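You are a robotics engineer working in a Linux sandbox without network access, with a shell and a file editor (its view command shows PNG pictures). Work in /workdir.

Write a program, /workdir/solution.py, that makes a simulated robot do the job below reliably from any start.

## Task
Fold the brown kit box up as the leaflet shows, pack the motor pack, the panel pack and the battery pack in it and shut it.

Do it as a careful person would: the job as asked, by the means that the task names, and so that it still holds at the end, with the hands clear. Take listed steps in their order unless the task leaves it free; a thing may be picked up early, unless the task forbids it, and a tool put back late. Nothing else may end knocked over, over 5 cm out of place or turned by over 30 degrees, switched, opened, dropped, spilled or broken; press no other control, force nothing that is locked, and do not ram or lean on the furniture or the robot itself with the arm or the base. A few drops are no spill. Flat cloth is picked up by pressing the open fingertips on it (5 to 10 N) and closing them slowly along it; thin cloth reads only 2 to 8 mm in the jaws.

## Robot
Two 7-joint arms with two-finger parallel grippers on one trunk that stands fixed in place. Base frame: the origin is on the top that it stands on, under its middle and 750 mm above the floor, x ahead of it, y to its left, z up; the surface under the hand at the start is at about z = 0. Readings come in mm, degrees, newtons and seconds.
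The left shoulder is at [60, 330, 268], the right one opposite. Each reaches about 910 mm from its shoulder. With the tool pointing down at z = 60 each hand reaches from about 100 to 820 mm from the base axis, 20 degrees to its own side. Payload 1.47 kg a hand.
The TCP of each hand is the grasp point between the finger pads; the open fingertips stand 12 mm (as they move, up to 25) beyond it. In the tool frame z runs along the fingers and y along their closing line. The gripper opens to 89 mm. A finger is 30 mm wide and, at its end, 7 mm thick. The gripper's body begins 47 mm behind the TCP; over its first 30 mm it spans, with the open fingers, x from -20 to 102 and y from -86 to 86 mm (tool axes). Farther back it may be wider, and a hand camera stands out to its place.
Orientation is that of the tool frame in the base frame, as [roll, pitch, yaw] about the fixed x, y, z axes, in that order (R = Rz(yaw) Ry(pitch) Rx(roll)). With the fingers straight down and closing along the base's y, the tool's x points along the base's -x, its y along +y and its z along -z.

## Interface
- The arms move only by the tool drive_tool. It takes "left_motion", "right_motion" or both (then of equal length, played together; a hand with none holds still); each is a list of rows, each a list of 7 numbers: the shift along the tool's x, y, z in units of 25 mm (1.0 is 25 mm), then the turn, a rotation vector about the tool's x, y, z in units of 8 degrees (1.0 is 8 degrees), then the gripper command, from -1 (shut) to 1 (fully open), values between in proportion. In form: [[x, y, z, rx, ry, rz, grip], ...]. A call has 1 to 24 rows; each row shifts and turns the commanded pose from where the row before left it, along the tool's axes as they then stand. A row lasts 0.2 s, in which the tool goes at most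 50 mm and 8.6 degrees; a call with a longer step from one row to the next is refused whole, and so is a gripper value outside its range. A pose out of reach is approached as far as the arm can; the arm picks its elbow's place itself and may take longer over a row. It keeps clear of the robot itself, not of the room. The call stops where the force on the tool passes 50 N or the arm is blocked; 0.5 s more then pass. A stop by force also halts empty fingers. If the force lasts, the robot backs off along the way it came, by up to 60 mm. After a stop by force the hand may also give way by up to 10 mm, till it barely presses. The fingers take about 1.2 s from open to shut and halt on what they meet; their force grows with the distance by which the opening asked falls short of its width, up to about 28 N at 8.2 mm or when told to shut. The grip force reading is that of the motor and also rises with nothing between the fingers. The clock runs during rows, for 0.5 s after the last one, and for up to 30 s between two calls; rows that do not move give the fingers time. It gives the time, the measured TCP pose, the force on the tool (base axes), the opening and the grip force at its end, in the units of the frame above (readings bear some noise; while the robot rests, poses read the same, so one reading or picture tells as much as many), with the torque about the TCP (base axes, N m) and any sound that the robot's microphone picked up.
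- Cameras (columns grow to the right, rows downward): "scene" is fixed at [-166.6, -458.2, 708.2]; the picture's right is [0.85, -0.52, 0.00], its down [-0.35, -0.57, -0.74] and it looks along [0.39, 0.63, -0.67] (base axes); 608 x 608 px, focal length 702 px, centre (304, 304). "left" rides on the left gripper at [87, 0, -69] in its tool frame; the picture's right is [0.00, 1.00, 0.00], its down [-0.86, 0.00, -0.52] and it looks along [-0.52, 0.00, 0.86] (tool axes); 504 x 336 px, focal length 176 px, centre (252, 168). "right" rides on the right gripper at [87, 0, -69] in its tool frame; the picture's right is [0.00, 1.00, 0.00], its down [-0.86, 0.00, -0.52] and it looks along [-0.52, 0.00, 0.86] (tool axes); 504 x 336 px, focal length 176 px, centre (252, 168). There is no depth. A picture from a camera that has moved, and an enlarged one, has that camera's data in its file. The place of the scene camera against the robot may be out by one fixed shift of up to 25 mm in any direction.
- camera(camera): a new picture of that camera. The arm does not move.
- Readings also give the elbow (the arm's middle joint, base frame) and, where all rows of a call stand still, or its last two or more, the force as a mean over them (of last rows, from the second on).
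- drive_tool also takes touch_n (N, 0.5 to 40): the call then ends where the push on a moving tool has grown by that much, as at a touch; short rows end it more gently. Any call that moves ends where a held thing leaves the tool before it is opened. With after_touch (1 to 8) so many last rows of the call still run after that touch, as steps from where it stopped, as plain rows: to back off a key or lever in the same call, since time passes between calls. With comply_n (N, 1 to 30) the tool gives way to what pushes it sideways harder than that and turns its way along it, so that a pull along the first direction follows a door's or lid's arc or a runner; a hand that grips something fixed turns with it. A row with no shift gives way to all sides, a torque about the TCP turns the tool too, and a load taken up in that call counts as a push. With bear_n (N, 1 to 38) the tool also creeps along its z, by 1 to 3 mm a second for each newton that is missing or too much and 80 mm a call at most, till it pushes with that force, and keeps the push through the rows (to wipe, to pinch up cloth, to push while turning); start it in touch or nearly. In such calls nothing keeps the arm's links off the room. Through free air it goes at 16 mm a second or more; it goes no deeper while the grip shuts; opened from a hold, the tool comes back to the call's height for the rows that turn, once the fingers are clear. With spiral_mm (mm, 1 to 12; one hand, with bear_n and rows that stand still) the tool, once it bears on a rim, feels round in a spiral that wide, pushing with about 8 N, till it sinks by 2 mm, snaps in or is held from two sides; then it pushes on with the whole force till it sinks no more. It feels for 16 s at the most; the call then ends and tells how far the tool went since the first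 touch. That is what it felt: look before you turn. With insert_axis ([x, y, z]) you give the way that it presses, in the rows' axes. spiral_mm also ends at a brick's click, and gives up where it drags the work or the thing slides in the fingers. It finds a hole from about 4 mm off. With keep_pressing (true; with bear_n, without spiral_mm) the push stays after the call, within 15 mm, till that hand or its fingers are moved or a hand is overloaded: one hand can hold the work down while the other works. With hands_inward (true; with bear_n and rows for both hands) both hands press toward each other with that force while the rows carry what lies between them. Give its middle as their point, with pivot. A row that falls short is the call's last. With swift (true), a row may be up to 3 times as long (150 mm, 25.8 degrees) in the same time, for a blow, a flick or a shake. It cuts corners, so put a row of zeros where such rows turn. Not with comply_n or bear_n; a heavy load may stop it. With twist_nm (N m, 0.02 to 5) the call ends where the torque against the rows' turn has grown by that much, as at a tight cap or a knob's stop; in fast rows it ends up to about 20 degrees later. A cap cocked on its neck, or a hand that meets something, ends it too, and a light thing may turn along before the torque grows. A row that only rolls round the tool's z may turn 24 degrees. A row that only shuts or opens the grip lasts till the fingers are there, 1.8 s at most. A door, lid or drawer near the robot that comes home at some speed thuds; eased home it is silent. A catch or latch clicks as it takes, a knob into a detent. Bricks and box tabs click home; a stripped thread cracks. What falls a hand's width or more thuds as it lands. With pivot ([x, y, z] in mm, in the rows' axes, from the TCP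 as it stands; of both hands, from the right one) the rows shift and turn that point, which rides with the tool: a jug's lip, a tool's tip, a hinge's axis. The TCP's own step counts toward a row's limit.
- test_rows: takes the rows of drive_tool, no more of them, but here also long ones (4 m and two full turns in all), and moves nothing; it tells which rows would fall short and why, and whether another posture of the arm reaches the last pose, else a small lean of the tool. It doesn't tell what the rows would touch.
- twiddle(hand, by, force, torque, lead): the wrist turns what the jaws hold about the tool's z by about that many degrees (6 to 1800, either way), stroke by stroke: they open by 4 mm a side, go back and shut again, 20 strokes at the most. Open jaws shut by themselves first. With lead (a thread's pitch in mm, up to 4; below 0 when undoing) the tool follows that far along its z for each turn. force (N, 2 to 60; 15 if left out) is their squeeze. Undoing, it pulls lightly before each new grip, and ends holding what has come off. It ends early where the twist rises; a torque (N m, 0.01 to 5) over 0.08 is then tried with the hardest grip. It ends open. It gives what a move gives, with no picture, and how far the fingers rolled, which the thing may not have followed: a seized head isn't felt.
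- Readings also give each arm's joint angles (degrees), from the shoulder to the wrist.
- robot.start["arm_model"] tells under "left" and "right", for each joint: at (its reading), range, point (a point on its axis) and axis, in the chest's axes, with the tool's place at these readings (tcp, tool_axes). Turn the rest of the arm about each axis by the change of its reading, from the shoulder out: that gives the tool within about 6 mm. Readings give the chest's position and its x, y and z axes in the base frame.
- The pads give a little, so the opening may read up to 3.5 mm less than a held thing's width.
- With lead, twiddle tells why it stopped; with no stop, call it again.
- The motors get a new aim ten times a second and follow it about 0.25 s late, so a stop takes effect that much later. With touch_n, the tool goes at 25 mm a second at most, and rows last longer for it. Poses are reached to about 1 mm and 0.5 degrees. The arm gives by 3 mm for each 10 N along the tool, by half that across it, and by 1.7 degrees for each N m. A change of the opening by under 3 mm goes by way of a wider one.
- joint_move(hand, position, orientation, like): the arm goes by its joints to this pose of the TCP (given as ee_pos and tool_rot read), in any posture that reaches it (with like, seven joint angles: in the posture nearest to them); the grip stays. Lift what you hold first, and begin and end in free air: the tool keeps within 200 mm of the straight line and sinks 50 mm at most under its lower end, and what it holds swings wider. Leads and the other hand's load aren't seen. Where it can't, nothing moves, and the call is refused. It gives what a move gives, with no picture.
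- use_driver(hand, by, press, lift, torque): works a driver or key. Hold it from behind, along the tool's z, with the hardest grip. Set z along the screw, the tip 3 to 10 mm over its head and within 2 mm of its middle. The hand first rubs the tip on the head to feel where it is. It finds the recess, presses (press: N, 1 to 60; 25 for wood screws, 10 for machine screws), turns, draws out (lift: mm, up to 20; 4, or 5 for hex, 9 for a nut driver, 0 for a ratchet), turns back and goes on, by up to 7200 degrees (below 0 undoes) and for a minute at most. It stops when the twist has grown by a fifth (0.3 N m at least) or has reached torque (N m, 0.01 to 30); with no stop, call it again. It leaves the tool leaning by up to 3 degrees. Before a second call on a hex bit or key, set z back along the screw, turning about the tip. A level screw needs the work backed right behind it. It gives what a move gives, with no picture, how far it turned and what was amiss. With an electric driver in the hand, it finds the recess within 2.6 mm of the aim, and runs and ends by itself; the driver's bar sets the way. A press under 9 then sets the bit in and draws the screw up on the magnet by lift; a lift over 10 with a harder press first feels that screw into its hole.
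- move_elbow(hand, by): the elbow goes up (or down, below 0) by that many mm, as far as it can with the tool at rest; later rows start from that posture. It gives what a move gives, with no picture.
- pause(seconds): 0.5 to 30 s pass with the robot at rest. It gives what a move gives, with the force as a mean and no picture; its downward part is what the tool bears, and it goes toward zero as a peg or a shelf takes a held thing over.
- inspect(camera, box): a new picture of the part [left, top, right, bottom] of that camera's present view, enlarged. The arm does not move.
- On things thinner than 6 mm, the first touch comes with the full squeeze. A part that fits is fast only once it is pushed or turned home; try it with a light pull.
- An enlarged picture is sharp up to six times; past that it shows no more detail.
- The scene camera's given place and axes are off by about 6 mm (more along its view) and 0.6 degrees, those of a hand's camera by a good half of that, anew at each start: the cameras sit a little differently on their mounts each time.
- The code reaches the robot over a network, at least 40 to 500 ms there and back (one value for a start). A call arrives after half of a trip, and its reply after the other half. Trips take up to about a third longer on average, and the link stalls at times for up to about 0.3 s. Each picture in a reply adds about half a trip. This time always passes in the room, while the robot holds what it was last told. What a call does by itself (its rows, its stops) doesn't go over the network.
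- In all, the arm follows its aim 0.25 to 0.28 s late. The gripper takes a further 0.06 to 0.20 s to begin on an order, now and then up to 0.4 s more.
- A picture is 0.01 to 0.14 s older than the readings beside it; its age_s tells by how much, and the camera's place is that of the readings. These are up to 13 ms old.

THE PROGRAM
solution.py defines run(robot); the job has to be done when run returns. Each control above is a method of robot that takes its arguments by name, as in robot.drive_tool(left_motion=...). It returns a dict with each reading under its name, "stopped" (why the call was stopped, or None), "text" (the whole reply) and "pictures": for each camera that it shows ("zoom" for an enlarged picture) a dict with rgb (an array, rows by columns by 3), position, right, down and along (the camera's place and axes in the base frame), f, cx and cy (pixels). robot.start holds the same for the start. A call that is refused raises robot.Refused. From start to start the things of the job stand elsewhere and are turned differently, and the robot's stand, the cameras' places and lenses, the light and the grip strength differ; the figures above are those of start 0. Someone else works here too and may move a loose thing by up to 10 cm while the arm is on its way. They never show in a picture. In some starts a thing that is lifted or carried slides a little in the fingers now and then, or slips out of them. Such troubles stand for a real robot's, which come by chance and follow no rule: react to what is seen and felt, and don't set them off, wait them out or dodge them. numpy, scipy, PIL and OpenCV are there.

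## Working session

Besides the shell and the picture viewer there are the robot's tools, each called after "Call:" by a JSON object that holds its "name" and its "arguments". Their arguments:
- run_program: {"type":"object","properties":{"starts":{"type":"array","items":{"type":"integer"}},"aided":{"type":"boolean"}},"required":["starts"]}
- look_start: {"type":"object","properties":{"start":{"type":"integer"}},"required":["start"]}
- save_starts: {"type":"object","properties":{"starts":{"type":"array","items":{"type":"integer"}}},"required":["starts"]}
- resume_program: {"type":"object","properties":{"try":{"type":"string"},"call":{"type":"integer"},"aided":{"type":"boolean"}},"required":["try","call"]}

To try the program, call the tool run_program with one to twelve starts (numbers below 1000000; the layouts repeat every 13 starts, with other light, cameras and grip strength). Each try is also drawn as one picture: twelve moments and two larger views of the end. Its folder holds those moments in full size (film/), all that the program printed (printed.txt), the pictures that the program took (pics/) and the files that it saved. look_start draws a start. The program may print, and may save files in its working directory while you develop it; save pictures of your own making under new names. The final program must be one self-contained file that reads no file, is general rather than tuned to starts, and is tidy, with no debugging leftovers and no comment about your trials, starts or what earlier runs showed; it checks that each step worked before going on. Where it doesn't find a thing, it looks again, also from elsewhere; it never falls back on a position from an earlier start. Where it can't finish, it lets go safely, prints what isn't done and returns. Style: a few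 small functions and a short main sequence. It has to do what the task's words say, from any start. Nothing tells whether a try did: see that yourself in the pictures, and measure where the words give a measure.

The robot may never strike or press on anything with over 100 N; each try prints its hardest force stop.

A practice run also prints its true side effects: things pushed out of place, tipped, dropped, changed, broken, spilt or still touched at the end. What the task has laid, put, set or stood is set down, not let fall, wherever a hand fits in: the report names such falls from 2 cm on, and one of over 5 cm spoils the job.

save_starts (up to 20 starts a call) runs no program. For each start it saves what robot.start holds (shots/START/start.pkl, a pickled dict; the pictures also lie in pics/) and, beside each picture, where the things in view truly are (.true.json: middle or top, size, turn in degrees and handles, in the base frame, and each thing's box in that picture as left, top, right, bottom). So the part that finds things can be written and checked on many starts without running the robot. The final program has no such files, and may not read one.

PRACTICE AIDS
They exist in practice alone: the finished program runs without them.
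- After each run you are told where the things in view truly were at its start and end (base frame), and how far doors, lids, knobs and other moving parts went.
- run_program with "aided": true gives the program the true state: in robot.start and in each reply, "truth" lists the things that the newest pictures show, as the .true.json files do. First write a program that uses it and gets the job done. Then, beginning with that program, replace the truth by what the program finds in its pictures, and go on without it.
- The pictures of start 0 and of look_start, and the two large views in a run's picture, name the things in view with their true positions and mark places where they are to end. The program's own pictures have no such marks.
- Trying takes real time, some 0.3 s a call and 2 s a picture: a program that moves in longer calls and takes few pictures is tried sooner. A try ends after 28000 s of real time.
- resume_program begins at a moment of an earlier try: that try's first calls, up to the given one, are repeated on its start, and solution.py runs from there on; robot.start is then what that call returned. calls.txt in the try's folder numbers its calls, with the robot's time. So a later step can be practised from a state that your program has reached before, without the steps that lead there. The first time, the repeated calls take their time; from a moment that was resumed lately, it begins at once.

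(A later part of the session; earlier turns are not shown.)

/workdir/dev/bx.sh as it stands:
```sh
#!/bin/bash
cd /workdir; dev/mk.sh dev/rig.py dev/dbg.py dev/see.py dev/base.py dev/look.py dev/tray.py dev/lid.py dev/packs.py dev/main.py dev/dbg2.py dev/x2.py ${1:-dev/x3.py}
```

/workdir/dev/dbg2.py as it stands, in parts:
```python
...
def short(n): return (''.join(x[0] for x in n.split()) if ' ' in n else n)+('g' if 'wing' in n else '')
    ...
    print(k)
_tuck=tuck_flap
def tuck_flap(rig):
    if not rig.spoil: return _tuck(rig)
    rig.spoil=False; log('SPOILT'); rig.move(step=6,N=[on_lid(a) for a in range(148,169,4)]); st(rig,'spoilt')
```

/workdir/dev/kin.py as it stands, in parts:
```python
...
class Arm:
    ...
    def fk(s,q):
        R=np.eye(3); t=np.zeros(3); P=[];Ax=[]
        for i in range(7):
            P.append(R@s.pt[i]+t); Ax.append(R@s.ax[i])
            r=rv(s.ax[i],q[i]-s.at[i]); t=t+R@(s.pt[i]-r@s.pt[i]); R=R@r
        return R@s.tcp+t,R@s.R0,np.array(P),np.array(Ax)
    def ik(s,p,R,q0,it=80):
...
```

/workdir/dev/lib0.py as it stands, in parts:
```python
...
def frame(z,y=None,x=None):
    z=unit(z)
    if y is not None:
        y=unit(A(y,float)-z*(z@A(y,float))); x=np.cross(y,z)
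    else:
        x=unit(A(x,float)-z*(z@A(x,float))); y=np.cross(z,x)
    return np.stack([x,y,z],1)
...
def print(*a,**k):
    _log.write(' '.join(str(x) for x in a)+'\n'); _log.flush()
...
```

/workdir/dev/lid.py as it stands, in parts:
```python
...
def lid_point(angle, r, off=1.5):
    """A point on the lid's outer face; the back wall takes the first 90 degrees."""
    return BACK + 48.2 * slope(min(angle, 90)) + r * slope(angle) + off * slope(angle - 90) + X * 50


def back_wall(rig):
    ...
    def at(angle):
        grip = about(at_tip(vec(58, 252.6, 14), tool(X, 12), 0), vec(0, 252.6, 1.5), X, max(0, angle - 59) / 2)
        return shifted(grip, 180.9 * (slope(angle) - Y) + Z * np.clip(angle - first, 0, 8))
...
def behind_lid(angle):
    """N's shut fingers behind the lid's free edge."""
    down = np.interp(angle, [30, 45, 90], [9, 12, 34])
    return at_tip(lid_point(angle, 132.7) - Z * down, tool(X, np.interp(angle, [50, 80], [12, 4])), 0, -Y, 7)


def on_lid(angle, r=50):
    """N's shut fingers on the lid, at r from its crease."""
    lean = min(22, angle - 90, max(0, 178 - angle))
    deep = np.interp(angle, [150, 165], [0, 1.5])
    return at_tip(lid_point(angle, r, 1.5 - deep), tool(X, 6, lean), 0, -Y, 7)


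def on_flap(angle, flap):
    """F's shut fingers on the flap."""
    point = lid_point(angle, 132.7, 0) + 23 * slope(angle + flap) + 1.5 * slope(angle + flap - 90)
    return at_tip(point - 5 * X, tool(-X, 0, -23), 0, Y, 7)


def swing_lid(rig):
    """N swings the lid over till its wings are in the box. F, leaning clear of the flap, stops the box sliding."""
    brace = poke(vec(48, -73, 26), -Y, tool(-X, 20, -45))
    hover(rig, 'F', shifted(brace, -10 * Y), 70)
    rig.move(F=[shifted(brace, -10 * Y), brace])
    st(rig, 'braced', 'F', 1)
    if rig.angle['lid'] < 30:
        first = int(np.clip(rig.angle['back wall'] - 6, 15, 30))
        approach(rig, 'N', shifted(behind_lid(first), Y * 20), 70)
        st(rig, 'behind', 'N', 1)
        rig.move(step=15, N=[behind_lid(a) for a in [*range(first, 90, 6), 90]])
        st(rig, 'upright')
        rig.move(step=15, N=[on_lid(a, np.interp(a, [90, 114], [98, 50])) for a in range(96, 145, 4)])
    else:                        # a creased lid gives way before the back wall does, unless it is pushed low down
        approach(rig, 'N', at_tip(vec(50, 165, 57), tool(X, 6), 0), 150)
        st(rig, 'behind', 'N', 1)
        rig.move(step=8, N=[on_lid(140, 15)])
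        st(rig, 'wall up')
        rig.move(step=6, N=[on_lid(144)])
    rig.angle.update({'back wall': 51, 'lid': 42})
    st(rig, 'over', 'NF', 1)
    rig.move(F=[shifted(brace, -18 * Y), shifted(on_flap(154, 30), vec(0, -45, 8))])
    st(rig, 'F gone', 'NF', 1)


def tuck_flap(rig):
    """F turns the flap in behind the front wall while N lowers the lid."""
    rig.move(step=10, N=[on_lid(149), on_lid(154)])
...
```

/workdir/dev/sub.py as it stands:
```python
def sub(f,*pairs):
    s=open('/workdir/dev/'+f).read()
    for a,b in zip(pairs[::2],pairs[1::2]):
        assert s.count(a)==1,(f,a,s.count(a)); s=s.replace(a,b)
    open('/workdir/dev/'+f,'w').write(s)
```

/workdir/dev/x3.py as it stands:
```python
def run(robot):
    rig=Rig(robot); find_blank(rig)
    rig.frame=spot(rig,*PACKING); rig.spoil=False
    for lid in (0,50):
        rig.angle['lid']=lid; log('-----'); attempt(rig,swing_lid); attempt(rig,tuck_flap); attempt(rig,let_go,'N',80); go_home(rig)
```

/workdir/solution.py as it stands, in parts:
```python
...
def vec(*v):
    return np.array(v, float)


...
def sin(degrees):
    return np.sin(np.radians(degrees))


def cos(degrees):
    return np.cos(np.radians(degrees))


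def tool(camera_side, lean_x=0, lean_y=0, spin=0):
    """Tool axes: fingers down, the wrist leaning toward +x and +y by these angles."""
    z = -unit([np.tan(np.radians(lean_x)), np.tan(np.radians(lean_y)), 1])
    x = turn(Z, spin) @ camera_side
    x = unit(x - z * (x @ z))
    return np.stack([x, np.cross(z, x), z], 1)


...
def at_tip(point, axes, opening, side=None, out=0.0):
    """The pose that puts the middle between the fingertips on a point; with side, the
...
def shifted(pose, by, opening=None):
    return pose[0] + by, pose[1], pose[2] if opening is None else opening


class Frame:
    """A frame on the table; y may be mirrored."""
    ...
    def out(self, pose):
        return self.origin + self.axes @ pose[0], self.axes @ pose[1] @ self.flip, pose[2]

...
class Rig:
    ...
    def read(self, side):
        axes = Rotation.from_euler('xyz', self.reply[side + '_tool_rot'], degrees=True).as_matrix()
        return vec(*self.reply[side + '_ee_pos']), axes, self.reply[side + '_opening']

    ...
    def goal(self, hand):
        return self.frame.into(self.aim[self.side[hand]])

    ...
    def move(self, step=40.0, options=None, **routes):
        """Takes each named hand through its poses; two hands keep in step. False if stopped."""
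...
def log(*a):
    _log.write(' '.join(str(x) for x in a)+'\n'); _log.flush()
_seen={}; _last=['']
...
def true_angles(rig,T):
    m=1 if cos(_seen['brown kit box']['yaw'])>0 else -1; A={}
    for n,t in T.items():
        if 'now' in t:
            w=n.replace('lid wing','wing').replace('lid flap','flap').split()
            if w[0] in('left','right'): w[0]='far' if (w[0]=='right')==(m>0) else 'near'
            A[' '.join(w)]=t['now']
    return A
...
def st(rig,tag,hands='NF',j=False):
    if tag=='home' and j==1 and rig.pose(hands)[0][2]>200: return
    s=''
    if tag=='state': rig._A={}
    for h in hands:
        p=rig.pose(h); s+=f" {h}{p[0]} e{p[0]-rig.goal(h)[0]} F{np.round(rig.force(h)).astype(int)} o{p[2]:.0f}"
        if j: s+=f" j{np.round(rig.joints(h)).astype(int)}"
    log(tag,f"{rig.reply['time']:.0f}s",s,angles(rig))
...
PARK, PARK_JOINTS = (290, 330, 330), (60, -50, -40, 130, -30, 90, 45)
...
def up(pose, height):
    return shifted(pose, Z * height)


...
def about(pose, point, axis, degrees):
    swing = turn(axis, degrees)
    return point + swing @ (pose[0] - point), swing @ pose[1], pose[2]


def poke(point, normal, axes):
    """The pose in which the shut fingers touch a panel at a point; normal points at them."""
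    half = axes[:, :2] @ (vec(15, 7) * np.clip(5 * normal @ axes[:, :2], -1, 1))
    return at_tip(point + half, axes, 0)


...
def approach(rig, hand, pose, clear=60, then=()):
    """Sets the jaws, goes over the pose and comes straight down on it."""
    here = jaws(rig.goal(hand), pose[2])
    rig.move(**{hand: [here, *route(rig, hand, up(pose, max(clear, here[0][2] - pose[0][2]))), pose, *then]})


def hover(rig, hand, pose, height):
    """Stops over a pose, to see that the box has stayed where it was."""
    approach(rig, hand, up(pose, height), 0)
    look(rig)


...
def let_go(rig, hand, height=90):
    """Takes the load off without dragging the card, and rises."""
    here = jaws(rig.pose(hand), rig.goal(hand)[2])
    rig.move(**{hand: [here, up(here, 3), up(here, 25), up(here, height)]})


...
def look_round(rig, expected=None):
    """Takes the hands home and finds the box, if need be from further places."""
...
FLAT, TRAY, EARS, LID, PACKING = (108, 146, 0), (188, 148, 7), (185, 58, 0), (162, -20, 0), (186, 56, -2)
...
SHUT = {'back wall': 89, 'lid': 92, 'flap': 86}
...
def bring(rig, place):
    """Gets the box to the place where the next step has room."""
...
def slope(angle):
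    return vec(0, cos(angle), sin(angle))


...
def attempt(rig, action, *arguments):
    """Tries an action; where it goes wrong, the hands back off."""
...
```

```bash
cd /workdir && cat dev/tray.py dev/packs.py dev/look.py
```

```text
FLAT, TRAY, EARS, LID, PACKING = (108, 146, 0), (188, 148, 7), (185, 58, 0), (162, -20, 0), (186, 56, -2)
ROLLED = {'front wall': 89, 'wall top': 87, 'inner wall': 92, 'far side': 90, 'near side': 90, 'far front ear': 90, 'near front ear': 90}
SHUT = {'back wall': 89, 'lid': 92, 'flap': 86}
BACK = vec(0, 71.7, 1.5)         # on the crease between floor and back wall


def drag_blank(rig, way):
    """Slides the flat blank with a finger on its floor."""
    far = np.linalg.norm(way)
    way = way / far * min(1.15 * far + 3, 190)
    point = np.clip(bench(rig, (135, 60, 0), tool(X))[0] - way, (-70, -50, 3), (70, 50, 3))
    hold(rig, 'F', point, tool(Y, 0, 14 * max(0, unit(way)[1])), 10)
    here, askew = rig.goal('F'), np.clip(wrap(rig.frame.yaw) * rig.frame.mirror, -far / 6, far / 6)
    rig.move(step=6, F=[shifted(about(here, point, Z, -askew), way)])
    st(rig, 'dragged', 'F')
    let_go(rig, 'F', 60)


def carry(rig, to):
    """Slides the box by a wall; toward the packs' board its front is lifted on the way."""
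    hand, tilt = 'F', 6 * (to == LID)
    if rig.angle['near side'] < 45:
        pinch(rig, hand, (96.3, 0, 14), tool(Y), 60)
    elif rig.angle['back wall'] > 18:
        pinch(rig, hand, (20, -68, 30), tool(X), 36, layers=3)
    else:
        hand = 'N'
        make_room(rig)
        pinch(rig, hand, (96.3, 38, 14), tool(-Y), 34)
    here, new = rig.goal(hand), spot(rig, *to)
    raised = about(here, BACK, X, -tilt)
    rig.move(step=15, **{hand: [raised, rig.frame.into(new.out(raised)), rig.frame.into(new.out(here))]})
    rig.frame, rig.angle['floor'] = new, tilt / 4
    st(rig, 'carried', hand, 1)
    unpinch(rig, hand, 36, 90)


def bring(rig, place):
    """Gets the box to the place where the next step has room."""
    for _ in range(6):
        there = spot(rig, *place)
        way = rig.frame.axes.T @ (there.origin - rig.frame.origin)
        flat = rig.angle['far side'] < 45
        log('bring', way, wrap(there.yaw - rig.frame.yaw))
        if np.linalg.norm(way) < 13 and (place == FLAT or abs(wrap(there.yaw - rig.frame.yaw)) < 5):
            return
        if flat:
            attempt(rig, drag_blank, way)
        else:
            attempt(rig, carry, place)
        look_round(rig)
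    raise Failed('the box does not slide to its place')


def check_side(rig, side):
    look(rig, {side + ' side': 74, side + ' front ear': -11, side + ' back ear': -11})
    if rig.angle[side + ' side'] < 55:
        raise Failed(f'the {side} side does not stand')


def far_side(rig):
    yaw = wrap(rig.frame.yaw) * rig.frame.mirror
    point, axes, _ = bench(rig, (44, 112, 120), tool(-X, -6, -10, min(yaw, 0)))
    travel(rig, 'F', bench(rig, (250, 0, 180), tool(Y), 45))
    rig.swing('N', bench(rig, (330, 330, 330), tool(-Y)), [0, -20, 0, 120, 0, 70, -90])
    rig.move(N=[bench(rig, (220, 170, 226), tool(-X, spin=45)), (point, axes, 0)])
    hold(rig, 'N', (*(point + axes[:, 2] * tip_length(0))[:2], 3), axes, against=-X)
    if rig.angle['far side'] < 55:
        Panel(rig, 'F', 'far side', vec(96.3, -10, 1.5), X, 48.7, Y).fold()
        check_side(rig, 'far')
    fold_ear(rig, 'F', 1, -1, lambda a: tool(Y, 8), [at_tip(vec(139, -110, 14), tool(Y, 8), 0)])
    let_go(rig, 'N', 120)
    rig.move(F=[at_tip(vec(130, -130, 160), tool(Y), 45)])
    rig.move(N=[bench(rig, (220, 170, 226), tool(-X, spin=45)), bench(rig, (330, 330, 330), tool(-Y))])


def near_side(rig):
    make_room(rig)
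    hold(rig, 'N', (55, 5, 3), tool(X, 10, spin=20), against=X)
    travel(rig, 'F', at_tip(vec(-30, -150, 130), tool(Y), 45))
    rig.move(F=[at_tip(vec(-90, -40, 120), tool(Y), 45)])
    if rig.angle['near side'] < 55:
        Panel(rig, 'F', 'near side', vec(-96.3, -5, 1.5), -X, 48.7, Y).fold()
        check_side(rig, 'near')
    fold_ear(rig, 'F', -1, -1, lambda a: tool(Y, np.interp(a, [60, 110], [-12, 6]), np.interp(a, [25, 45, 65, 80], [20, 10, 2, 0])),
             [at_tip(vec(*p), tool(Y, -12, 20), 0) for p in ((-130, -75, 45), (-122, -78, 14), (-114, -100, 14))])
    let_go(rig, 'N')


def front_wall(rig):
    travel(rig, 'F', at_tip(vec(55, -160, 120), tool(-X), 45))
    hold(rig, 'N', (66, 42, 3), tool(X, 8), against=Y)
    inner = Panel(rig, 'F', 'inner wall', vec(55, -126.3, 1.5), -Y, 48.7, -X)
    past = inner.catch()

    def edge(angle, r, wall=0):
        slope = lambda a: vec(0, -cos(a), sin(a))
        return vec(55, inner.off - 71.5, 1.5) + 47.8 * slope(wall) + 7 * slope((angle + wall) / 2) + r * slope(angle)

    def pad(angle, r, down=0, opening=45):
        return at_tip(edge(angle, r) - Z * down, tool(-X, 0, -5), opening, -Y)

    def grip(wall, opening=0):
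        return jaws(at_tip(edge(90, 24, wall), tool(-X), 0), opening)
    if past:
        rig.move(F=[pad(a, 48.7 - past * np.interp(a, [20, 65], [1, .55]), 1.5) for a in (5, 12, 22, 33, 44, 55, 66)])
        st(rig, 'curled', 'F')
        rig.move(F=[pad(50, 56), pad(30, 56), pad(0, 56, -2)])
        st(rig, 'released', 'F')
    rig.move(F=[pad(a, 47.5, np.interp(a, [50, 80], [9, 16]), np.interp(a, [50, 80], [45, 20])) for a in np.arange(14, 91, 7.6)])
    rig.move(F=[grip(0)] * 3)
    st(rig, 'pinched', 'F')
    check_card(rig, 'F')
    rig.move(F=[grip(a) for a in range(8, 89, 8)])
    st(rig, 'up', 'F')
    rig.move(F=[grip(75), grip(60), grip(60, 40), shifted(grip(60, 40), vec(0, -15, 70))])
    st(rig, 'back', 'F')
    let_go(rig, 'N')


def roll_wall(rig):
    travel(rig, 'F', at_tip(vec(-36, -150, 160), tool(Y), 0))
    pinch(rig, 'N', (96.3, 35, 14), tool(Y))

    def go(tag, *steps, step=10):
        rig.move(step=step, F=[at_tip(vec(-36, y - 15, z), tool(Y, lean), opening, X) for y, z, opening, lean in steps])
        st(rig, tag, 'F')
    go('before', (-165, 130, 0, 0), (-165, 55, 0, 0), step=40)
    go('up', (-110, 58, 0, 0), (-80, 64, 0, 0), (-62, 65, 20, 0), step=12)
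    go('astride', *[(-60, 64, 89, 0)] * 3, (-59, 62, 89, -16))
    go('side in', (-58, 61, 80, -17), (-58, 60, 72, -18), (-58, 59, 65, -18))
    go('press', (-55, 56, 64, -16), (-52, 52, 63, -13), (-51, 48, 63, -11), step=2)
    unpinch(rig, 'N', 30, 70)
    lock_tabs(rig)
    unpinch(rig, 'N', 30, 80)
    rig.move(F=[up(rig.goal('F'), 14)])
    unpinch(rig, 'F', 89, 70)


def lock_tabs(rig):

    def astride(y, z, gap=2):
        return at_tip(vec(55, y, z), tool(X), y + 73 + gap, Y)

    def on_wall(angle, r, gap=2):
        return astride(-65 + r * sin(angle) - 1.5 * cos(angle), 50 + r * cos(angle) + 1.5 * sin(angle), gap)
    travel(rig, 'N', up(on_wall(80, 38, 10), 70))
    rig.angle.update(ROLLED)
    look(rig, {'wall top': 40, 'inner wall': 46})
    approach(rig, 'N', on_wall(80, 38, 10), 50)
    rig.move(step=5, N=[on_wall(a, r) for a, r in ((100, 38), (115, 38), (130, 38), (140, 39))])
    rig.move(step=3, N=[astride(-40, 14), astride(-40, 8)])
    st(rig, 'roll')
    eased = jaws(up(rig.pose('F'), 3), rig.goal('F')[2])
    rig.move(F=[eased])
    rig.move(step=3, N=[astride(-40, 5.5), astride(-46, 5.5, 0), astride(-54, 6.5, 0), astride(-62, 8, 0)])
    st(rig, 'deep')
    pose, rig.clicks = rig.goal('N'), 0
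    for loose in (9.5, 8, 11, 6.5, 9.5, 8, 5):
        rig.move(N=[jaws(pose, 0), *[jaws(up(pose, 2), 0)] * 3])
        st(rig, 'squeezed')
        home = rig.pose('N')[2] < 12
        rig.move(N=[*[jaws(up(pose, 2), loose)] * 3, jaws(pose, loose)])
        st(rig, 'loose')
        if not home:
            continue
        lean_on(rig, 'F', -Z, 28, 2.6)
        if rig.clicks >= 2:
            return
        rig.move(F=[eased])
    raise Failed('the tabs do not click')


def squeeze_ear(rig, hand, side, axes):
    """Pinches a back ear flat against its side wall, so that it stays turned in."""
    def at(angle, opening):
        point = vec(side * (96.3 - 38 * sin(angle) + 1.5 * cos(angle)), 83.2 + 38 * cos(angle) + 1.5 * sin(angle), 14)
        return at_tip(point, axes, opening, -side * X)
    arc = [at(55, 44), at(75, 44), at(95, 44), at(115, 42), at(135, 34), at(155, 23)]
    shut = at_tip(vec(side * 94, 46, 14), axes, 0)
    approach(rig, hand, arc[0], 55)
    st(rig, 'behind', hand, 1)
    rig.move(step=10, **{hand: [*arc, shut, shut, shut]})
    st(rig, 'squeezed', hand, 1)
    check_card(rig, hand, 2)
    rig.angle['far back ear' if side > 0 else 'near back ear'] = 92
    rig.move(step=10, **{hand: [jaws(shut, 23), *arc[::-1], up(arc[0], 60)]})
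    st(rig, 'left', hand)


def back_ears(rig):
    hold(rig, 'F', (-50, -25, 3), tool(Y, 0, -5), 15)
    fold_ear(rig, 'N', 1, 1, lambda a: tool(-Y), z=16)
    squeeze_ear(rig, 'N', 1, tool(-Y))
    pinch(rig, 'N', (96.3, 38, 14), tool(-Y), 34)
    let_go(rig, 'F', 110)
    fold_ear(rig, 'F', -1, 1, lambda a: tool(Y, 0, np.interp(a, [30, 80], [-12, 0])), z=16)
    squeeze_ear(rig, 'F', -1, tool(Y, 0, -8))
    unpinch(rig, 'N', 34, 90)
# size, colour (against a grey table) and place in the box
PACKS = {'motor pack': ((62, 40, 28), lambda r, g, b: (r > 2.15 * g) & (b > 0.8 * g), (-40, -24)),
         'panel pack': ((74, 52, 18), lambda r, g, b: (b > 1.25 * g) & (b > 1.35 * r), (41, -5)),
         'battery pack': ((56, 33, 19), lambda r, g, b: (r < 0.89 * g) & (b < 1.05 * g), (-40, 26))}


def fly(rig, pose):
    """Takes F to a pose; past the front of its own base it goes high and close."""
    def beyond(p):
        return (rig.frame.axes @ (p[0] - arm_base(rig, 'F')))[1] * rig.frame.mirror < 0
    here = jaws(rig.goal('F'), pose[2])
    if beyond(pose) != beyond(here):
        rig.move(F=[up(here, max(0, 220 - here[0][2]))])
        travel(rig, 'F', jaws(bench(rig, (280, -330, 200), tool(X)), pose[2]))
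        travel(rig, 'F', up(pose, max(0, 180 - pose[0][2])))
    travel(rig, 'F', pose)


def grip_for(rig, pack, place):
    """The pose that grips a pack across its width, leaning so far that the arm has room here and at its new place."""
    base = arm_base(rig, 'F')
    along = pack.along * np.sign(pack.along @ (pack.bottom - base))
    lean = next((a for a in range(0, 26, 2) if all(np.hypot(*(point + way * 248 * sin(a) - base)[:2]) > 235
                                                   for point, way in ((pack.bottom, along), (place, X)))), 26)
    low = max(4 + 15 * sin(lean), pack.size[2] - 15)
    return at_tip(pack.bottom + Z * low, turn(Z, azimuth(along)) @ tool(X, lean), pack.size[1]), lean, low


def move_pack(rig, name, place):
    pack = search_pack(rig, name)
    for height in (100, 45, 45, 45):
        grip, lean, low = grip_for(rig, pack, place)
        fly(rig, jaws(up(grip, height), WIDE if height > 50 else pack.size[1] + 26))
        before, pack = pack, find_pack(rig, name)
        if pack is None:
            raise Failed(f'the {name} is gone')
        if height < 50 and np.linalg.norm(pack.bottom - before.bottom) < 4:
            break
    grip, lean, low = grip_for(rig, pack, place)
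    log(name, 'lean', lean)
    rig.move(F=[jaws(up(grip, 28), pack.size[1] + 26)])
    if not rig.move(options={'touch_n': 4}, F=[jaws(grip, pack.size[1] + 26)]):
        raise Failed(f'the fingers landed on something beside the {name}')
    rig.move(F=[jaws(grip, 0)] * 3)
    st(rig, 'gripped', 'F', 1)
    if abs(rig.pose('F')[2] - pack.size[1]) > 5:
        raise Failed(f'the jaws missed the {name}')
    there = jaws(at_tip(place + Z * low, tool(X, lean), pack.size[1]), 0)
    rig.carrying = True
    rig.move(F=[up(rig.goal('F'), max(20, 66 - pack.bottom[2]))])
    fly(rig, up(there, 66 - place[2]))
    look(rig)
    rig.move(F=[up(there, 14)])
    st(rig, 'over', 'F', 1)
    rig.move(options={'touch_n': 3}, F=[up(there, -4)])
    st(rig, 'down', 'F')
    rig.carrying = False
    unpinch(rig, 'F', pack.size[1] + 7, 110)


def clear_the_way(rig):
    """Sets aside any pack that lies where the box is to go for its lid."""
    for name in PACKS:
        pack = find_pack(rig, name)
        if pack is not None:
            corners = (pack.faces.reshape(-1, 3) @ rig.frame.axes.T + rig.frame.origin - spot(rig, *LID).origin) * vec(1, rig.frame.mirror, 1)
            if ((abs(corners[:, 0]) < 108) & (corners[:, 1] > -81)).any():
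                log('in the way', name)
                move_pack(rig, name, free_place(rig))


def pack_box(rig):
    for name, (_, _, place) in PACKS.items():
        if not packed(rig, name):
            move_pack(rig, name, vec(*place, 3))
            if not packed(rig, name):
                raise Failed(f'the {name} does not lie right')


def packed(rig, name):
    pack = find_pack(rig, name)
    return pack is not None and (abs(pack.faces - vec(0, 4, 0)) < vec(94, 68, 50)).all()




def snap(rig, hand):
    side = rig.side[hand]
    picture = rig.robot.camera(camera=side)['pictures'][side]
    if side not in rig.cameras:
        rig.cameras[side] = Camera(picture)
    return View(rig.cameras[side], picture)


def recognise(rig, views, frames, expected):
    """Finds the box, starting from these places, and measures the expected creases. False if it is not there."""
    for view in views:
        view.ignore(rig.clutter)
    frame, angle = fit_box(views, *search_box(views, frames, rig.angle, expected))
    shown = np.concatenate([view.label[view.covered(faces(frame, angle))] for view in views])
    if (shown > 0).sum() < 3000 + 8 * (shown < 0).sum():
        return False
    rig.frame = frame
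    rig.angle.update({name: angle[name] for name in expected})
    return True


def look(rig, expected=None):
    """Checks in the middle of a step that the box is still where it was."""
    frame, angle = rig.frame, dict(rig.angle)
    found = recognise(rig, [snap(rig, hand) for hand in 'NF'], [frame], expected or {})
    if not found or np.linalg.norm(rig.frame.origin - frame.origin) > 15 or abs(rig.frame.yaw - frame.yaw) > 6:
        rig.frame, rig.angle = frame, angle
        raise Failed('the box is not where it was')


def look_round(rig, expected=None):
    """Takes the hands home and finds the box, if need be from further places."""
    if not attempt(rig, go_home):
        go_home(rig)
    old = rig.frame
    frames = [Frame(*(old.origin + way * 70)[:2], old.yaw, old.mirror) for way in (0 * X, X, -X, Y, -Y)]
    views, expected = [snap(rig, hand) for hand in 'NF'], expected or {}
    if {**rig.angle, **expected}['back wall'] > 18:
        expected = {name: expected.get(name, rig.angle[name]) for name in ('back wall', 'lid', 'flap')}
        travel(rig, 'F', bench(rig, (235, 20, 220), tool(X), WIDE))
        views.append(snap(rig, 'F'))
        go_home(rig)
    if recognise(rig, views, frames, expected):
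        return
    for point, spin in (((200, 0, 280), 70), ((250, -150, 280), 30)):
        travel(rig, 'F', bench(rig, point, tool(X, spin=spin), WIDE))
        views.append(snap(rig, 'F'))
        if recognise(rig, views, frames, {**rig.angle, **expected}):
            return go_home(rig)
    raise Failed('the box is not to be seen')


def find_blank(rig):
    """Finds the flat blank; the hand at its lid's end is N from here on."""
    rig.move(**{hand: [up(rig.goal(hand), max(1, 350 - rig.goal(hand)[0][2]))] for hand in 'NF'})
    views, frames = [], [Frame(150, y, yaw) for y in (0, -200, 200) for yaw in range(0, 360, 60)]
    for spin in (0, 30, -30):
        for hand, mirror in (('N', 1), ('F', -1)):
            rig.swing(hand, Frame(mirror=mirror).out(at_tip(vec(*PARK), tool(X, spin=spin), WIDE)), PARK_JOINTS)
        views += [snap(rig, hand) for hand in 'NF']
        if recognise(rig, views, frames, {}):
            mirror = 1 if cos(rig.frame.yaw) > 0 else -1
            rig.frame = Frame(*rig.frame.origin[:2], wrap(rig.frame.yaw + 90 - 90 * mirror), mirror)
            rig.side = dict(zip('NF', ('left', 'right')[::mirror]))
            return look_round(rig)
    raise Failed('the blank is not to be seen')


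def survey(rig):
    """Shows each hand camera the blank from three sides: that tells how it sits, and what else is brown."""
    views = [snap(rig, hand) for hand in 'NF']
    for hand, point, spins in (('F', (190, 30, 170), (90, 10, -70)), ('N', (250, 210, 190), (70, -10, -90))):
        for spin in spins:
            travel(rig, hand, bench(rig, point, tool(X, spin=spin), WIDE))
            views.append(snap(rig, hand))
        make_room(rig)
    look(rig)
    rig.frame, _ = fit_box(views, rig.frame, rig.angle, rig.cameras.values())
    corners = faces(rig.frame, rig.angle)
    rig.clutter = GRID[np.any([view.where((view.label > 0) & ~grown(view.covered(corners), 8)) for view in views], 0)]


def find_pack(rig, name):
    """The pack as F's camera sees it now, in the box's frame; None if it does not."""
    view = snap(rig, 'F')
    size, coloured, _ = PACKS[name]
    mask = coloured(*view.rgb.transpose(2, 0, 1)) & (view.rgb[..., 1] > 8)
    found = [(score - doubt, pack) for patch, ground in patches(view, mask)
             for doubt, lying in ((0, vec(*size)), (0.08, vec(*size)[[0, 2, 1]]))
             for score, pack in [fit_pack(view, patch, ground, lying)]]
    score, pack = max(found, key=lambda entry: entry[0], default=(0, None))
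    if score > 0.6:
        return Pack(rig.frame.axes.T @ (pack.bottom - rig.frame.origin), azimuth(rig.frame.axes.T @ pack.along), pack.size)


def search_pack(rig, name):
    pack = find_pack(rig, name)
    for point, spin in (((250, -170, 220), 20), ((210, -520, 220), -50), ((280, -330, 260), 0), ((170, 40, 260), 60)):
        if pack is None:
            fly(rig, bench(rig, point, tool(X, spin=spin), WIDE))
            pack = find_pack(rig, name)
    if pack is None:
        raise Failed(f'the {name} is not to be seen')
    return pack


def free_place(rig):
    """The spot in front of F's base with the most bare table round it."""
    fly(rig, bench(rig, (290, -300, 260), tool(X), WIDE))
    view = snap(rig, 'F')
    taken = GRID[~view.where(view.label < 0)] * (1, rig.frame.mirror, 0)
    room, point = max((np.linalg.norm(taken - (x, y, 0), axis=1).min(), (x, y, 0)) for x in range(210, 320, 10) for y in range(-390, -200, 10))
    if room < 45:
        raise Failed('there is no room to set a pack aside')
    return bench(rig, point, tool(X))[0] * (1, 1, 0)
```

```bash
cd /workdir && cat > /tmp/k.py <<'E'
import sys,os; sys.path.insert(0,'/workdir/dev'); os.chdir('/tmp')
from kin import *
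exec(open('/workdir/solution.py').read())
A=Arm('left'); print(np.degrees(A.rng).round().T)
def at(angle,rot,first=0):
    grip = about(at_tip(vec(58, 252.6, 14), tool(X, 12), 0), vec(0, 252.6, 1.5), X, rot)
    return shifted(grip, 180.9 * (slope(angle) - Y) + Z * np.clip(angle - first, 0, 8))
f=Frame(*LID)
for top in (18.5,33,45):
    q=np.radians(PARK_JOINTS)
    print('top',top)
    for a in (0,20,40,60,70,80,90,96):
        p,R,_=f.out(at(a,max(0,a-96+top)))
        q2=A.ik(p,R,q)
        if q2 is not None: q=q2
        print(a,p.round(),None if q2 is None else np.degrees(q).round(), None if q2 is None else A.fk(q)[2][[3,5]].round().tolist())
E
python3 /tmp/k.py; grep -h "^pinched N" runs/068_start76/log.txt | tail -1 | cut -c1-250; grep -h "^lifted" runs/068_start76/log.txt
```

```text
[[-175. -116. -175.   -3. -175.  -95. -175.]
 [ 175.  118.  175.  181.  175.  178.  175.]]
top 18.5
0 [225. 233.  38.] [ 71. -37. -60. 173. -38.  47.  51.] [[52.0, 489.0, 519.0], [230.0, 292.0, 289.0]]
20 [225. 222. 108.] [ 69. -52. -47. 168. -30.  67.  54.] [[21.0, 537.0, 479.0], [233.0, 283.0, 358.0]]
40 [225. 190. 162.] [ 75. -52. -40. 160. -22.  74.  59.] [[41.0, 538.0, 480.0], [237.0, 255.0, 412.0]]
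60 [225. 142. 202.] [ 83. -45. -36. 152. -15.  75.  63.] [[70.0, 512.0, 504.0], [242.0, 210.0, 451.0]]
70 [225. 114. 216.] [ 87. -41. -36. 147. -12.  74.  64.] [[83.0, 490.0, 518.0], [244.0, 182.0, 464.0]]
80 [225.  82. 224.] [ 92. -33. -36. 141.  -9.  75.  65.] [[94.0, 451.0, 538.0], [245.0, 140.0, 475.0]]
90 [225.  44. 226.] [ 98. -16. -37. 129.  -4.  81.  66.] [[97.0, 366.0, 561.0], [246.0, 58.0, 483.0]]
96 [225.  21. 224.] [100.  -6. -38. 121.  -1.  85.  65.] [[90.0, 312.0, 564.0], [245.0, 8.0, 481.0]]
top 33
0 [225. 233.  38.] [ 71. -37. -60. 173. -38.  47.  51.] [[52.0, 489.0, 519.0], [230.0, 292.0, 289.0]]
20 [225. 222. 108.] [ 69. -52. -47. 168. -30.  67.  54.] [[21.0, 537.0, 479.0], [233.0, 283.0, 358.0]]
40 [225. 190. 162.] [ 75. -52. -40. 160. -22.  74.  59.] [[41.0, 538.0, 480.0], [237.0, 255.0, 412.0]]
60 [225. 142. 202.] [ 83. -45. -36. 152. -15.  75.  63.] [[70.0, 512.0, 504.0], [242.0, 210.0, 451.0]]
70 [225. 109. 216.] [ 90. -33. -35. 143. -11.  78.  66.] [[89.0, 455.0, 536.0], [246.0, 148.0, 470.0]]
80 [225.  72. 222.] [ 96. -17. -36. 130.  -7.  84.  67.] [[95.0, 373.0, 560.0], [247.0, 67.0, 480.0]]
90 [225.  35. 223.] [ 99.  -0. -37. 117.  -2.  92.  65.] [[85.0, 285.0, 561.0], [245.0, -16.0, 475.0]]
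96 [225.  13. 220.] [ 99.  10. -37. 108.   1.  98.  64.] [[77.0, 233.0, 549.0], [243.0, -65.0, 465.0]]
top 45
0 [225. 233.  38.] [ 71. -37. -60. 173. -38.  47.  51.] [[52.0, 489.0, 519.0], [230.0, 292.0, 289.0]]
20 [225. 222. 108.] [ 69. -52. -47. 168. -30.  67.  54.] [[21.0, 537.0, 479.0], [233.0, 283.0, 358.0]]
40 [225. 190. 162.] [ 75. -52. -40. 160. -22.  74.  59.] [[41.0, 538.0, 480.0], [237.0, 255.0, 412.0]]
60 [225. 136. 202.] [ 87. -36. -35. 146. -14.  79.  65.] [[83.0, 469.0, 530.0], [245.0, 166.0, 458.0]]
70 [225. 102. 214.] [ 93. -21. -35. 135. -10.  85.  67.] [[94.0, 391.0, 557.0], [247.0, 88.0, 471.0]]
80 [225.  66. 219.] [ 97.  -4. -36. 122.  -5.  93.  66.] [[88.0, 306.0, 563.0], [246.0, 6.0, 470.0]]
90 [225.  29. 219.] [ 98.  13. -36. 107.  -0. 102.  64.] [[76.0, 221.0, 545.0], [244.0, -74.0, 455.0]]
96 [225.   7. 215.] [ 97.  23. -35.  98.   2. 109.  63.] [[73.0, 175.0, 522.0], [242.0, -121.0, 439.0]]
lifted 623s  N[ 61.   43.4 222.2] e[-2.   2.1 -1.7] F[ 3  1 -4] o3 F[-40.  -27.9  28.8] e[1.7 4.4 6.6] F[-2 -1 18] o0  bw=89 flap=11 lid=7 box[-1  1  5] 1 t2
```

```bash
cd /workdir && mkdir -p dev/old/v068 && cp dev/*.py dev/old/v068/ && python3 - <<'E'
exec(open('dev/sub.py').read())
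sub('lid.py',"X, max(0, angle - 59) / 2)","X, max(0, angle - 60))")
s=open('dev/lid.py').read()
i=s.index('def on_lid(')
s=s[:i]+'''def on_lid(angle, r=50):
    """N's shut fingers on the lid, at r from its crease."""
    return at_tip(lid_point(angle, r), tool(X, 6, min(22, angle - 90)), 0, -Y, 7)


def astride_lid(angle, gap=0, lean=36):
    """One finger of N bears on the lid; the other, behind the back wall, keeps the box from sliding away."""
    y = 73.2 + gap - 58 * cos(lean)
    z = 49.7 + ((y - 71.7) * sin(angle) - 1.5) / cos(angle) + np.interp(angle, [150, 165], [1, -0.5])
    return at_tip(vec(50, y, z), tool(X, 10, lean), 58, -Y)


def on_flap(angle, flap, r):
    """F's shut fingers on the flap, at r from its crease."""
    point = lid_point(angle, 132.7, 0) + r * slope(angle + flap) + 1.5 * slope(angle + flap - 90)
    return at_tip(point - 5 * X, tool(-X, 0, -23), 0, Y, 7)


def swing_lid(rig):
    """N swings the lid over till its wings are in the box. F, leaning clear of the flap, stops the box sliding."""
    brace = poke(vec(48, -73, 26), -Y, tool(-X, 20, -45))
    hover(rig, 'F', shifted(brace, -10 * Y), 70)
    rig.move(F=[shifted(brace, -10 * Y), brace])
    st(rig, 'braced', 'F', 1)
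    if rig.angle['lid'] < 30:
        first = int(np.clip(rig.angle['back wall'] - 6, 15, 30))
        approach(rig, 'N', shifted(behind_lid(first), Y * 20), 70)
        st(rig, 'behind', 'N', 1)
        rig.move(step=15, N=[behind_lid(a) for a in [*range(first, 90, 6), 90]])
        st(rig, 'upright')
        rig.move(step=15, N=[on_lid(a, np.interp(a, [90, 114], [98, 50])) for a in range(96, 145, 4)])
    else:                        # a creased lid gives way before the back wall does, unless it is pushed low down
        approach(rig, 'N', at_tip(vec(50, 165, 57), tool(X, 6), 0), 150)
        st(rig, 'behind', 'N', 1)
        rig.move(step=8, N=[on_lid(140, 15)])
        st(rig, 'wall up')
        rig.move(step=6, N=[on_lid(144)])
    rig.angle.update({'back wall': 51, 'lid': 42})
    st(rig, 'over', 'NF', 1)
    rig.move(F=[shifted(brace, -18 * Y), shifted(on_flap(154, 30, 23), vec(0, -45, 8))])
    st(rig, 'F gone', 'NF', 1)


def tuck_flap(rig):
    """F turns the flap in behind the front wall while N lowers the lid."""
    rig.move(step=7, N=[astride_lid(144, 10, 28)])
    st(rig, 'opened', 'N', 1)
    rig.move(step=6, N=[astride_lid(154, 9), astride_lid(154)])
    rig.move(F=[up(on_flap(154, 25, 33), 6)])
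    st(rig, '154', 'NF', 1)
    for angle, flap, r in ((154, 55, 31), (154, 80, 27), (155, 106, 22), (160, 108, 23), (164, 105, 23), (167, 99, 23)):
        rig.move(step=6, N=[astride_lid(angle)], F=[on_flap(angle, flap, r)])
        st(rig, f'{angle} {flap}')
    rig.move(step=15, F=[shifted(rig.goal('F'), vec(0, y, z)) for y, z in ((-12, 4), (-45, 35))])
    st(rig, 'F off')


def shut_lid(rig):
    swing_lid(rig)
    tuck_flap(rig)
    rig.move(step=3, N=[astride_lid(172), astride_lid(178), astride_lid(178)])
    st(rig, '177', 'N', 1)
    rig.move(N=[up(astride_lid(178, 4), 6)])
    let_go(rig, 'N')
'''
open('dev/lid.py','w').write(s)
s=open('dev/dbg2.py').read()
s=s[:s.index('_tuck=tuck_flap')]
open('dev/dbg2.py','w').write(s)
open('dev/x4.py','w').write('''
def old_on_lid(angle):
    return at_tip(lid_point(angle, 50, 1.5 - np.interp(angle, [150, 165], [0, 1.5])), tool(X, 6, min(22, max(0, 178 - angle))), 0, -Y, 7)
def trial(rig,v):
    rs={'A':(33,31,27,22),'B':(33,31,27,22),'C':(23,23,23,23),'D':(36,35,32,24)}[v]
    swing_lid(rig); log('TRIAL',v,'flap',rig.angle['flap'])
    if v=='A':
        n=old_on_lid; rig.move(step=10,N=[n(149),n(154)])
    else:
        n=astride_lid; rig.move(step=7, N=[astride_lid(144, 10, 28)]); st(rig,'opened','N'); rig.move(step=6, N=[astride_lid(154, 9), astride_lid(154)])
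    rig.move(F=[up(on_flap(154, 25, rs[0]), 6)]); rig._A={}; st(rig,'T0')
    for (angle, flap), r in zip(((154, 55), (154, 80), (155, 106)),rs[1:]):
        rig.move(step=6, N=[n(angle)], F=[on_flap(angle, flap, r)])
        st(rig, f'T{flap}')
    A=true_angles(rig,_seen); log('RESULT',v,{short(k):round(A[k]) for k in('back wall','lid','flap')},(rig.frame.axes.T@(vec(*_seen['brown kit box']['centre'])-rig.frame.origin))[:2])
    rig.move(step=15, F=[shifted(rig.goal('F'), vec(0, y, z)) for y, z in ((-25, 4), (-60, 35))])
    rig.move(step=3, N=[n(165),n(172),n(178)]); st(rig,'spoilt','N')
    rig.move(N=[up(shifted(n(178), 4*Y), 6)]); let_go(rig,'N')
def trials(rig):
    for v in (('B','A','D'),('A','B','C'),('D','C','B'))[rig.k%3]:
        bring(rig,PACKING); attempt(rig,trial,rig_v:=v); look_round(rig,SHUT)
STEPS=STEPS[:-1]+((trials,PACKING,SHUT,{}),)+STEPS[-1:]
''')
E
sed -i 's/rig.spoil=False$//' dev/x3.py; cat dev/x3.py; dev/bx.sh; python3 -c "import os;os.chdir('/tmp');exec(open('/workdir/solution.py').read())"
```

```text
def run(robot):
    rig=Rig(robot); find_blank(rig)
    rig.frame=spot(rig,*PACKING); 
    for lid in (0,50):
        rig.angle['lid']=lid; log('-----'); attempt(rig,swing_lid); attempt(rig,tuck_flap); attempt(rig,let_go,'N',80); go_home(rig)
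```

Call:
{"name": "run_program", "arguments": {"starts": [9], "aided": true}}

```text
start 9: the program ran to its end; ended at 105 s after 53 calls; force stops 0; side effects: none; picture: runs/069_start9/film.png
truly, at the start (base frame, mm): brown kit box middle [195.0, -161.0, 2.0], turned 161.0 degrees; motor pack middle [211.0, 194.0, 22.0], turned 94.0 degrees; brown kit box inside top [195.0, -163.0, 3.0], turned 161.0 degrees; panel pack middle [133.0, 195.0, 17.0], turned 85.0 degrees; battery pack middle [55.0, 197.0, 18.0], turned 97.0 degrees; brown kit box left front ear middle [341.0, -107.0, 2.0], turned to -0.0 degrees (shut 90.0, open 0.0); brown kit box left side middle [310.0, -200.0, 2.0], turned to 0.0 degrees (shut 90.0, open 0.0); brown kit box wall top middle [234.0, -44.0, 2.0], turned to -0.0 degrees (shut 90.0, open 0.0); brown kit box front wall middle [226.0, -70.0, 2.0], turned to -0.0 degrees (shut 90.0, open 0.0); brown kit box inner wall middle [243.0, -19.0, 2.0], turned to 0.0 degrees (shut 90.0, open 0.0); brown kit box left back ear middle [279.0, -290.0, 2.0], turned to 0.0 degrees (shut 90.0, open 0.0); brown kit box back wall middle [165.0, -252.0, 2.0], turned to -0.0 degrees (shut 90.0, open 0.0); pack board middle [133.0, 195.0, 4.0], turned 89.0 degrees; brown kit box left lid wing middle [240.0, -376.0, 2.0], turned to 0.0 degrees (shut 90.0, open 0.0); brown kit box right front ear middle [112.0, -31.0, 2.0], turned to -0.0 degrees (shut 90.0, open 0.0)
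truly, at the end (base frame, mm): brown kit box middle [195.0, -161.0, 2.0], turned 161.0 degrees; motor pack middle [211.0, 194.0, 22.0], turned 94.0 degrees; brown kit box inside top [195.0, -163.0, 3.0], turned 161.0 degrees; panel pack middle [133.0, 195.0, 17.0], turned 85.0 degrees; battery pack middle [55.0, 197.0, 18.0], turned 97.0 degrees; brown kit box front wall middle [226.0, -70.0, 2.0], turned to -0.0 degrees (shut 90.0, open 0.0); brown kit box wall top middle [234.0, -44.0, 2.0], turned to -0.0 degrees (shut 90.0, open 0.0); brown kit box inner wall middle [243.0, -19.0, 2.0], turned to 0.0 degrees (shut 90.0, open 0.0); brown kit box right front ear middle [112.0, -31.0, 2.0], turned to -0.0 degrees (shut 90.0, open 0.0); brown kit box right side middle [81.0, -123.0, 2.0], turned to 0.0 degrees (shut 90.0, open 0.0); brown kit box left front ear middle [341.0, -107.0, 2.0], turned to -0.0 degrees (shut 90.0, open 0.0); brown kit box left side middle [310.0, -200.0, 2.0], turned to 0.0 degrees (shut 90.0, open 0.0); brown kit box back wall middle [165.0, -252.0, 2.0], turned to -0.0 degrees (shut 90.0, open 0.0); brown kit box right back ear middle [51.0, -213.0, 2.0], turned to 0.0 degrees (shut 90.0, open 0.0); brown kit box left back ear middle [279.0, -290.0, 2.0], turned to 0.0 degrees (shut 90.0, open 0.0); brown kit box left lid wing middle [240.0, -376.0, 2.0], turned to 0.0 degrees (shut 90.0, open 0.0)
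truly, parts that move: brown kit box left front ear turns from 90 (shut) to 0 (open) degrees: -0 at the start, -0 to -0 on the way, -0 at the end; brown kit box left side turns from 90 (shut) to 0 (open) degrees: 0 at the start, 0 to 0 on the way, 0 at the end; brown kit box wall top turns from 90 (shut) to 0 (open) degrees: -0 at the start, -0 to -0 on the way, -0 at the end; brown kit box front wall turns from 90 (shut) to 0 (open) degrees: -0 at the start, -0 to -0 on the way, -0 at the end; brown kit box inner wall turns from 90 (shut) to 0 (open) degrees: 0 at the start, 0 to 0 on the way, 0 at the end; brown kit box left back ear turns from 90 (shut) to 0 (open) degrees: 0 at the start, 0 to 0 on the way, 0 at the end; brown kit box back wall turns from 90 (shut) to 0 (open) degrees: -0 at the start, -0 to -0 on the way, -0 at the end; brown kit box left lid wing turns from 90 (shut) to 0 (open) degrees: 0 at the start, 0 to 0 on the way, 0 at the end
9
```

```bash
cd /workdir && cat runs/069_start9/log.txt | cut -c1-230 | tail -32
```

```text
reset 18s  F[-31.3 -86.8 231.5] e[0. 0. 0.] F[0 0 0] o89 j[ 69 -22   0 143   9  42 -27]  box[3 1 2] 1
  see look_round True err[-2.9  0.5] 0.8 moved [0.3 2. ] 
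-----
braced 26s  F[ 41.2 -97.5  39.4] e[0. 0. 0.] F[-1  0  0] o0 j[ 125  -49 -108  171  -11   -4 -162]  box[  5 105   2] 21
behind 30s  N[ 55.7 274.8  62.4] e[0. 0. 0.] F[0 0 0] o0 j[ 52 -49 -62 169 -46  65  34]  box[  5 105   2] 21
upright 37s  N[ 51.5  80.6 171.4] e[0. 0. 0.] F[-2  0  0] o0 F[ 41.5 -97.6  39.4] e[ 0.3 -0.1  0. ] F[-1  0 -1] o0  box[  5 105   2] 21
over 40s  N[ 53.3  48.4 102.2] e[0. 0. 0.] F[0 0 0] o0 j[ 80 -40 -52 171 -18  30  46] F[ 41.5 -97.6  39.4] e[ 0.3 -0.1  0. ] F[ 0  0 -1] o0 j[ 125  -49 -108  172  -11   -4 -162]  box[  5 105   2] 21
F gone 42s  N[ 53.   48.3 102.1] e[-0.3 -0.1 -0.1] F[ 0  0 -1] o0 j[ 80 -40 -52 171 -18  30  46] F[  44.5 -131.9  135.4] e[0. 0. 0.] F[1 0 1] o0 j[  78  -46  -39  174  -24   29 -114]  box[  5 105   2] 21
opened 43s  N[52.7 67.1 85.7] e[0. 0. 0.] F[-1  0  0] o58 j[ 79 -43 -64 174 -18  28  34]  box[  5 105   2] 21
154 46s  N[52.7 63.2 73.7] e[ 0.1  0.3 -0.2] F[0 0 1] o58 j[ 83 -44 -76 176 -17  20  24] F[ 45.7 -95.4 135. ] e[0. 0. 0.] F[0 0 0] o0 j[  87  -36  -40  168  -20   24 -112]  box[  5 105   2] 21
154 55 47s  N[53.3 62.2 74.8] e[0. 0. 0.] F[-1 -1 -1] o58 F[ 44.7 -92.2 113.8] e[0. 0. 0.] F[ 0  0 -1] o0  box[  5 105   2] 21
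154 80 48s  N[53.2 62.2 74. ] e[0. 0. 0.] F[ 1 -1  0] o58 F[ 45.6 -80.2 106.8] e[0. 0. 0.] F[0 1 1] o0  box[  5 105   2] 21
155 106 50s  N[53.2 62.3 73.9] e[0. 0. 0.] F[0 0 0] o58 F[ 45.4 -69.7 105.3] e[0. 0. 0.] F[0 0 0] o0  box[  5 105   2] 21
160 108 51s  N[52.6 61.4 67.4] e[0. 0. 0.] F[-1  0  0] o58 F[ 45.  -71.4  90.9] e[0. 0. 0.] F[-1 -1  0] o0  box[  5 105   2] 21
164 105 52s  N[54.1 62.6 63.8] e[0. 0. 0.] F[0 0 1] o58 F[ 44.7 -73.3  83.2] e[0. 0. 0.] F[0 0 0] o0  box[  5 105   2] 21
167 99 53s  N[52.7 61.3 61.9] e[0. 0. 0.] F[0 0 0] o58 F[ 45.5 -76.8  76.4] e[0. 0. 0.] F[0 1 0] o0  box[  5 105   2] 21
F off 55s  N[52.7 61.3 62. ] e[0.  0.  0.1] F[0 1 0] o58 F[  44.9 -121.1  111.7] e[0. 0. 0.] F[ 1  0 -1] o0  box[  5 105   2] 21
-----
braced 71s  F[ 41.8 -95.7  39.1] e[0. 0. 0.] F[0 0 0] o0 j[ 125  -49 -109  171  -14   -4 -160]  box[  5 105   2] 21
behind 76s  N[ 52.4 166.1  84. ] e[0. 0. 0.] F[0 1 0] o0 j[ 62 -42 -41 171 -30  54  48]  box[  5 105   2] 21
wall up 79s  N[51.8 77.6 78.8] e[0. 0. 0.] F[ 0  1 -1] o0 F[ 41.2 -95.6  39.4] e[-0.6  0.1  0.3] F[-1  0  0] o0  box[  5 105   2] 21
over 81s  N[54.4 47.6 99.5] e[0. 0. 0.] F[0 0 0] o0 j[ 81 -39 -52 172 -18  29  46] F[ 41.2 -95.6  39.4] e[-0.6  0.1  0.3] F[0 0 0] o0 j[ 125  -49 -109  171  -14   -4 -159]  box[  5 105   2] 21
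F gone 83s  N[54.2 47.8 99.3] e[-0.2  0.2 -0.2] F[-1 -1  0] o0 j[ 80 -40 -52 172 -18  29  45] F[  45.2 -132.8  135.5] e[0. 0. 0.] F[ 0 -1  0] o0 j[  77  -46  -39  174  -23   29 -115]  box[  5 105   2] 21
opened 84s  N[52.5 67.8 87.1] e[0. 0. 0.] F[0 0 0] o58 j[ 79 -43 -63 174 -17  29  34]  box[  5 105   2] 21
154 87s  N[53.  62.2 73.4] e[ 0.  -0.1 -0.1] F[0 1 1] o58 j[ 83 -44 -76 176 -16  19  24] F[ 43.2 -95.9 136.2] e[0. 0. 0.] F[0 1 0] o0 j[  85  -37  -38  169  -20   24 -112]  box[  5 105   2] 21
154 55 88s  N[53.  62.3 74.5] e[0. 0. 0.] F[ 0  0 -1] o58 F[ 46.9 -91.3 113.3] e[0. 0. 0.] F[0 0 0] o0  box[  5 105   2] 21
154 80 90s  N[53.5 61.9 74.2] e[0. 0. 0.] F[0 1 1] o58 F[ 45.2 -82.2 106.5] e[0. 0. 0.] F[ 0 -1  0] o0  box[  5 105   2] 21
155 106 91s  N[52.2 61.6 73.2] e[0. 0. 0.] F[1 0 0] o58 F[ 45.4 -68.4 103.8] e[0. 0. 0.] F[0 0 0] o0  box[  5 105   2] 21
160 108 92s  N[53.1 62.4 68.1] e[0. 0. 0.] F[-1  1  0] o58 F[ 44.3 -71.3  91.8] e[0. 0. 0.] F[0 0 1] o0  box[  5 105   2] 21
164 105 93s  N[53.6 62.4 63.9] e[0. 0. 0.] F[0 0 0] o58 F[ 44.3 -74.3  82.2] e[0. 0. 0.] F[-1  0  0] o0  box[  5 105   2] 21
167 99 94s  N[53.2 62.4 61.4] e[0. 0. 0.] F[1 1 1] o58 F[ 45.8 -76.2  76.6] e[0. 0. 0.] F[1 0 0] o0  box[  5 105   2] 21
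F off 96s  N[53.1 62.3 61.5] e[-0.1 -0.1  0.1] F[0 0 0] o58 F[  45.1 -122.6  111.1] e[0. 0. 0.] F[0 0 0] o0  box[  5 105   2] 21
```

```bash
cd /workdir && dev/mk.sh dev/rig.py dev/dbg.py dev/see.py dev/base.py dev/look.py dev/tray.py dev/lid.py dev/packs.py dev/main.py dev/dbg2.py dev/x4.py && python3 -c "import os;os.chdir('/tmp');exec(open('/workdir/solution.py').read())"
```

```text
(no output)
```

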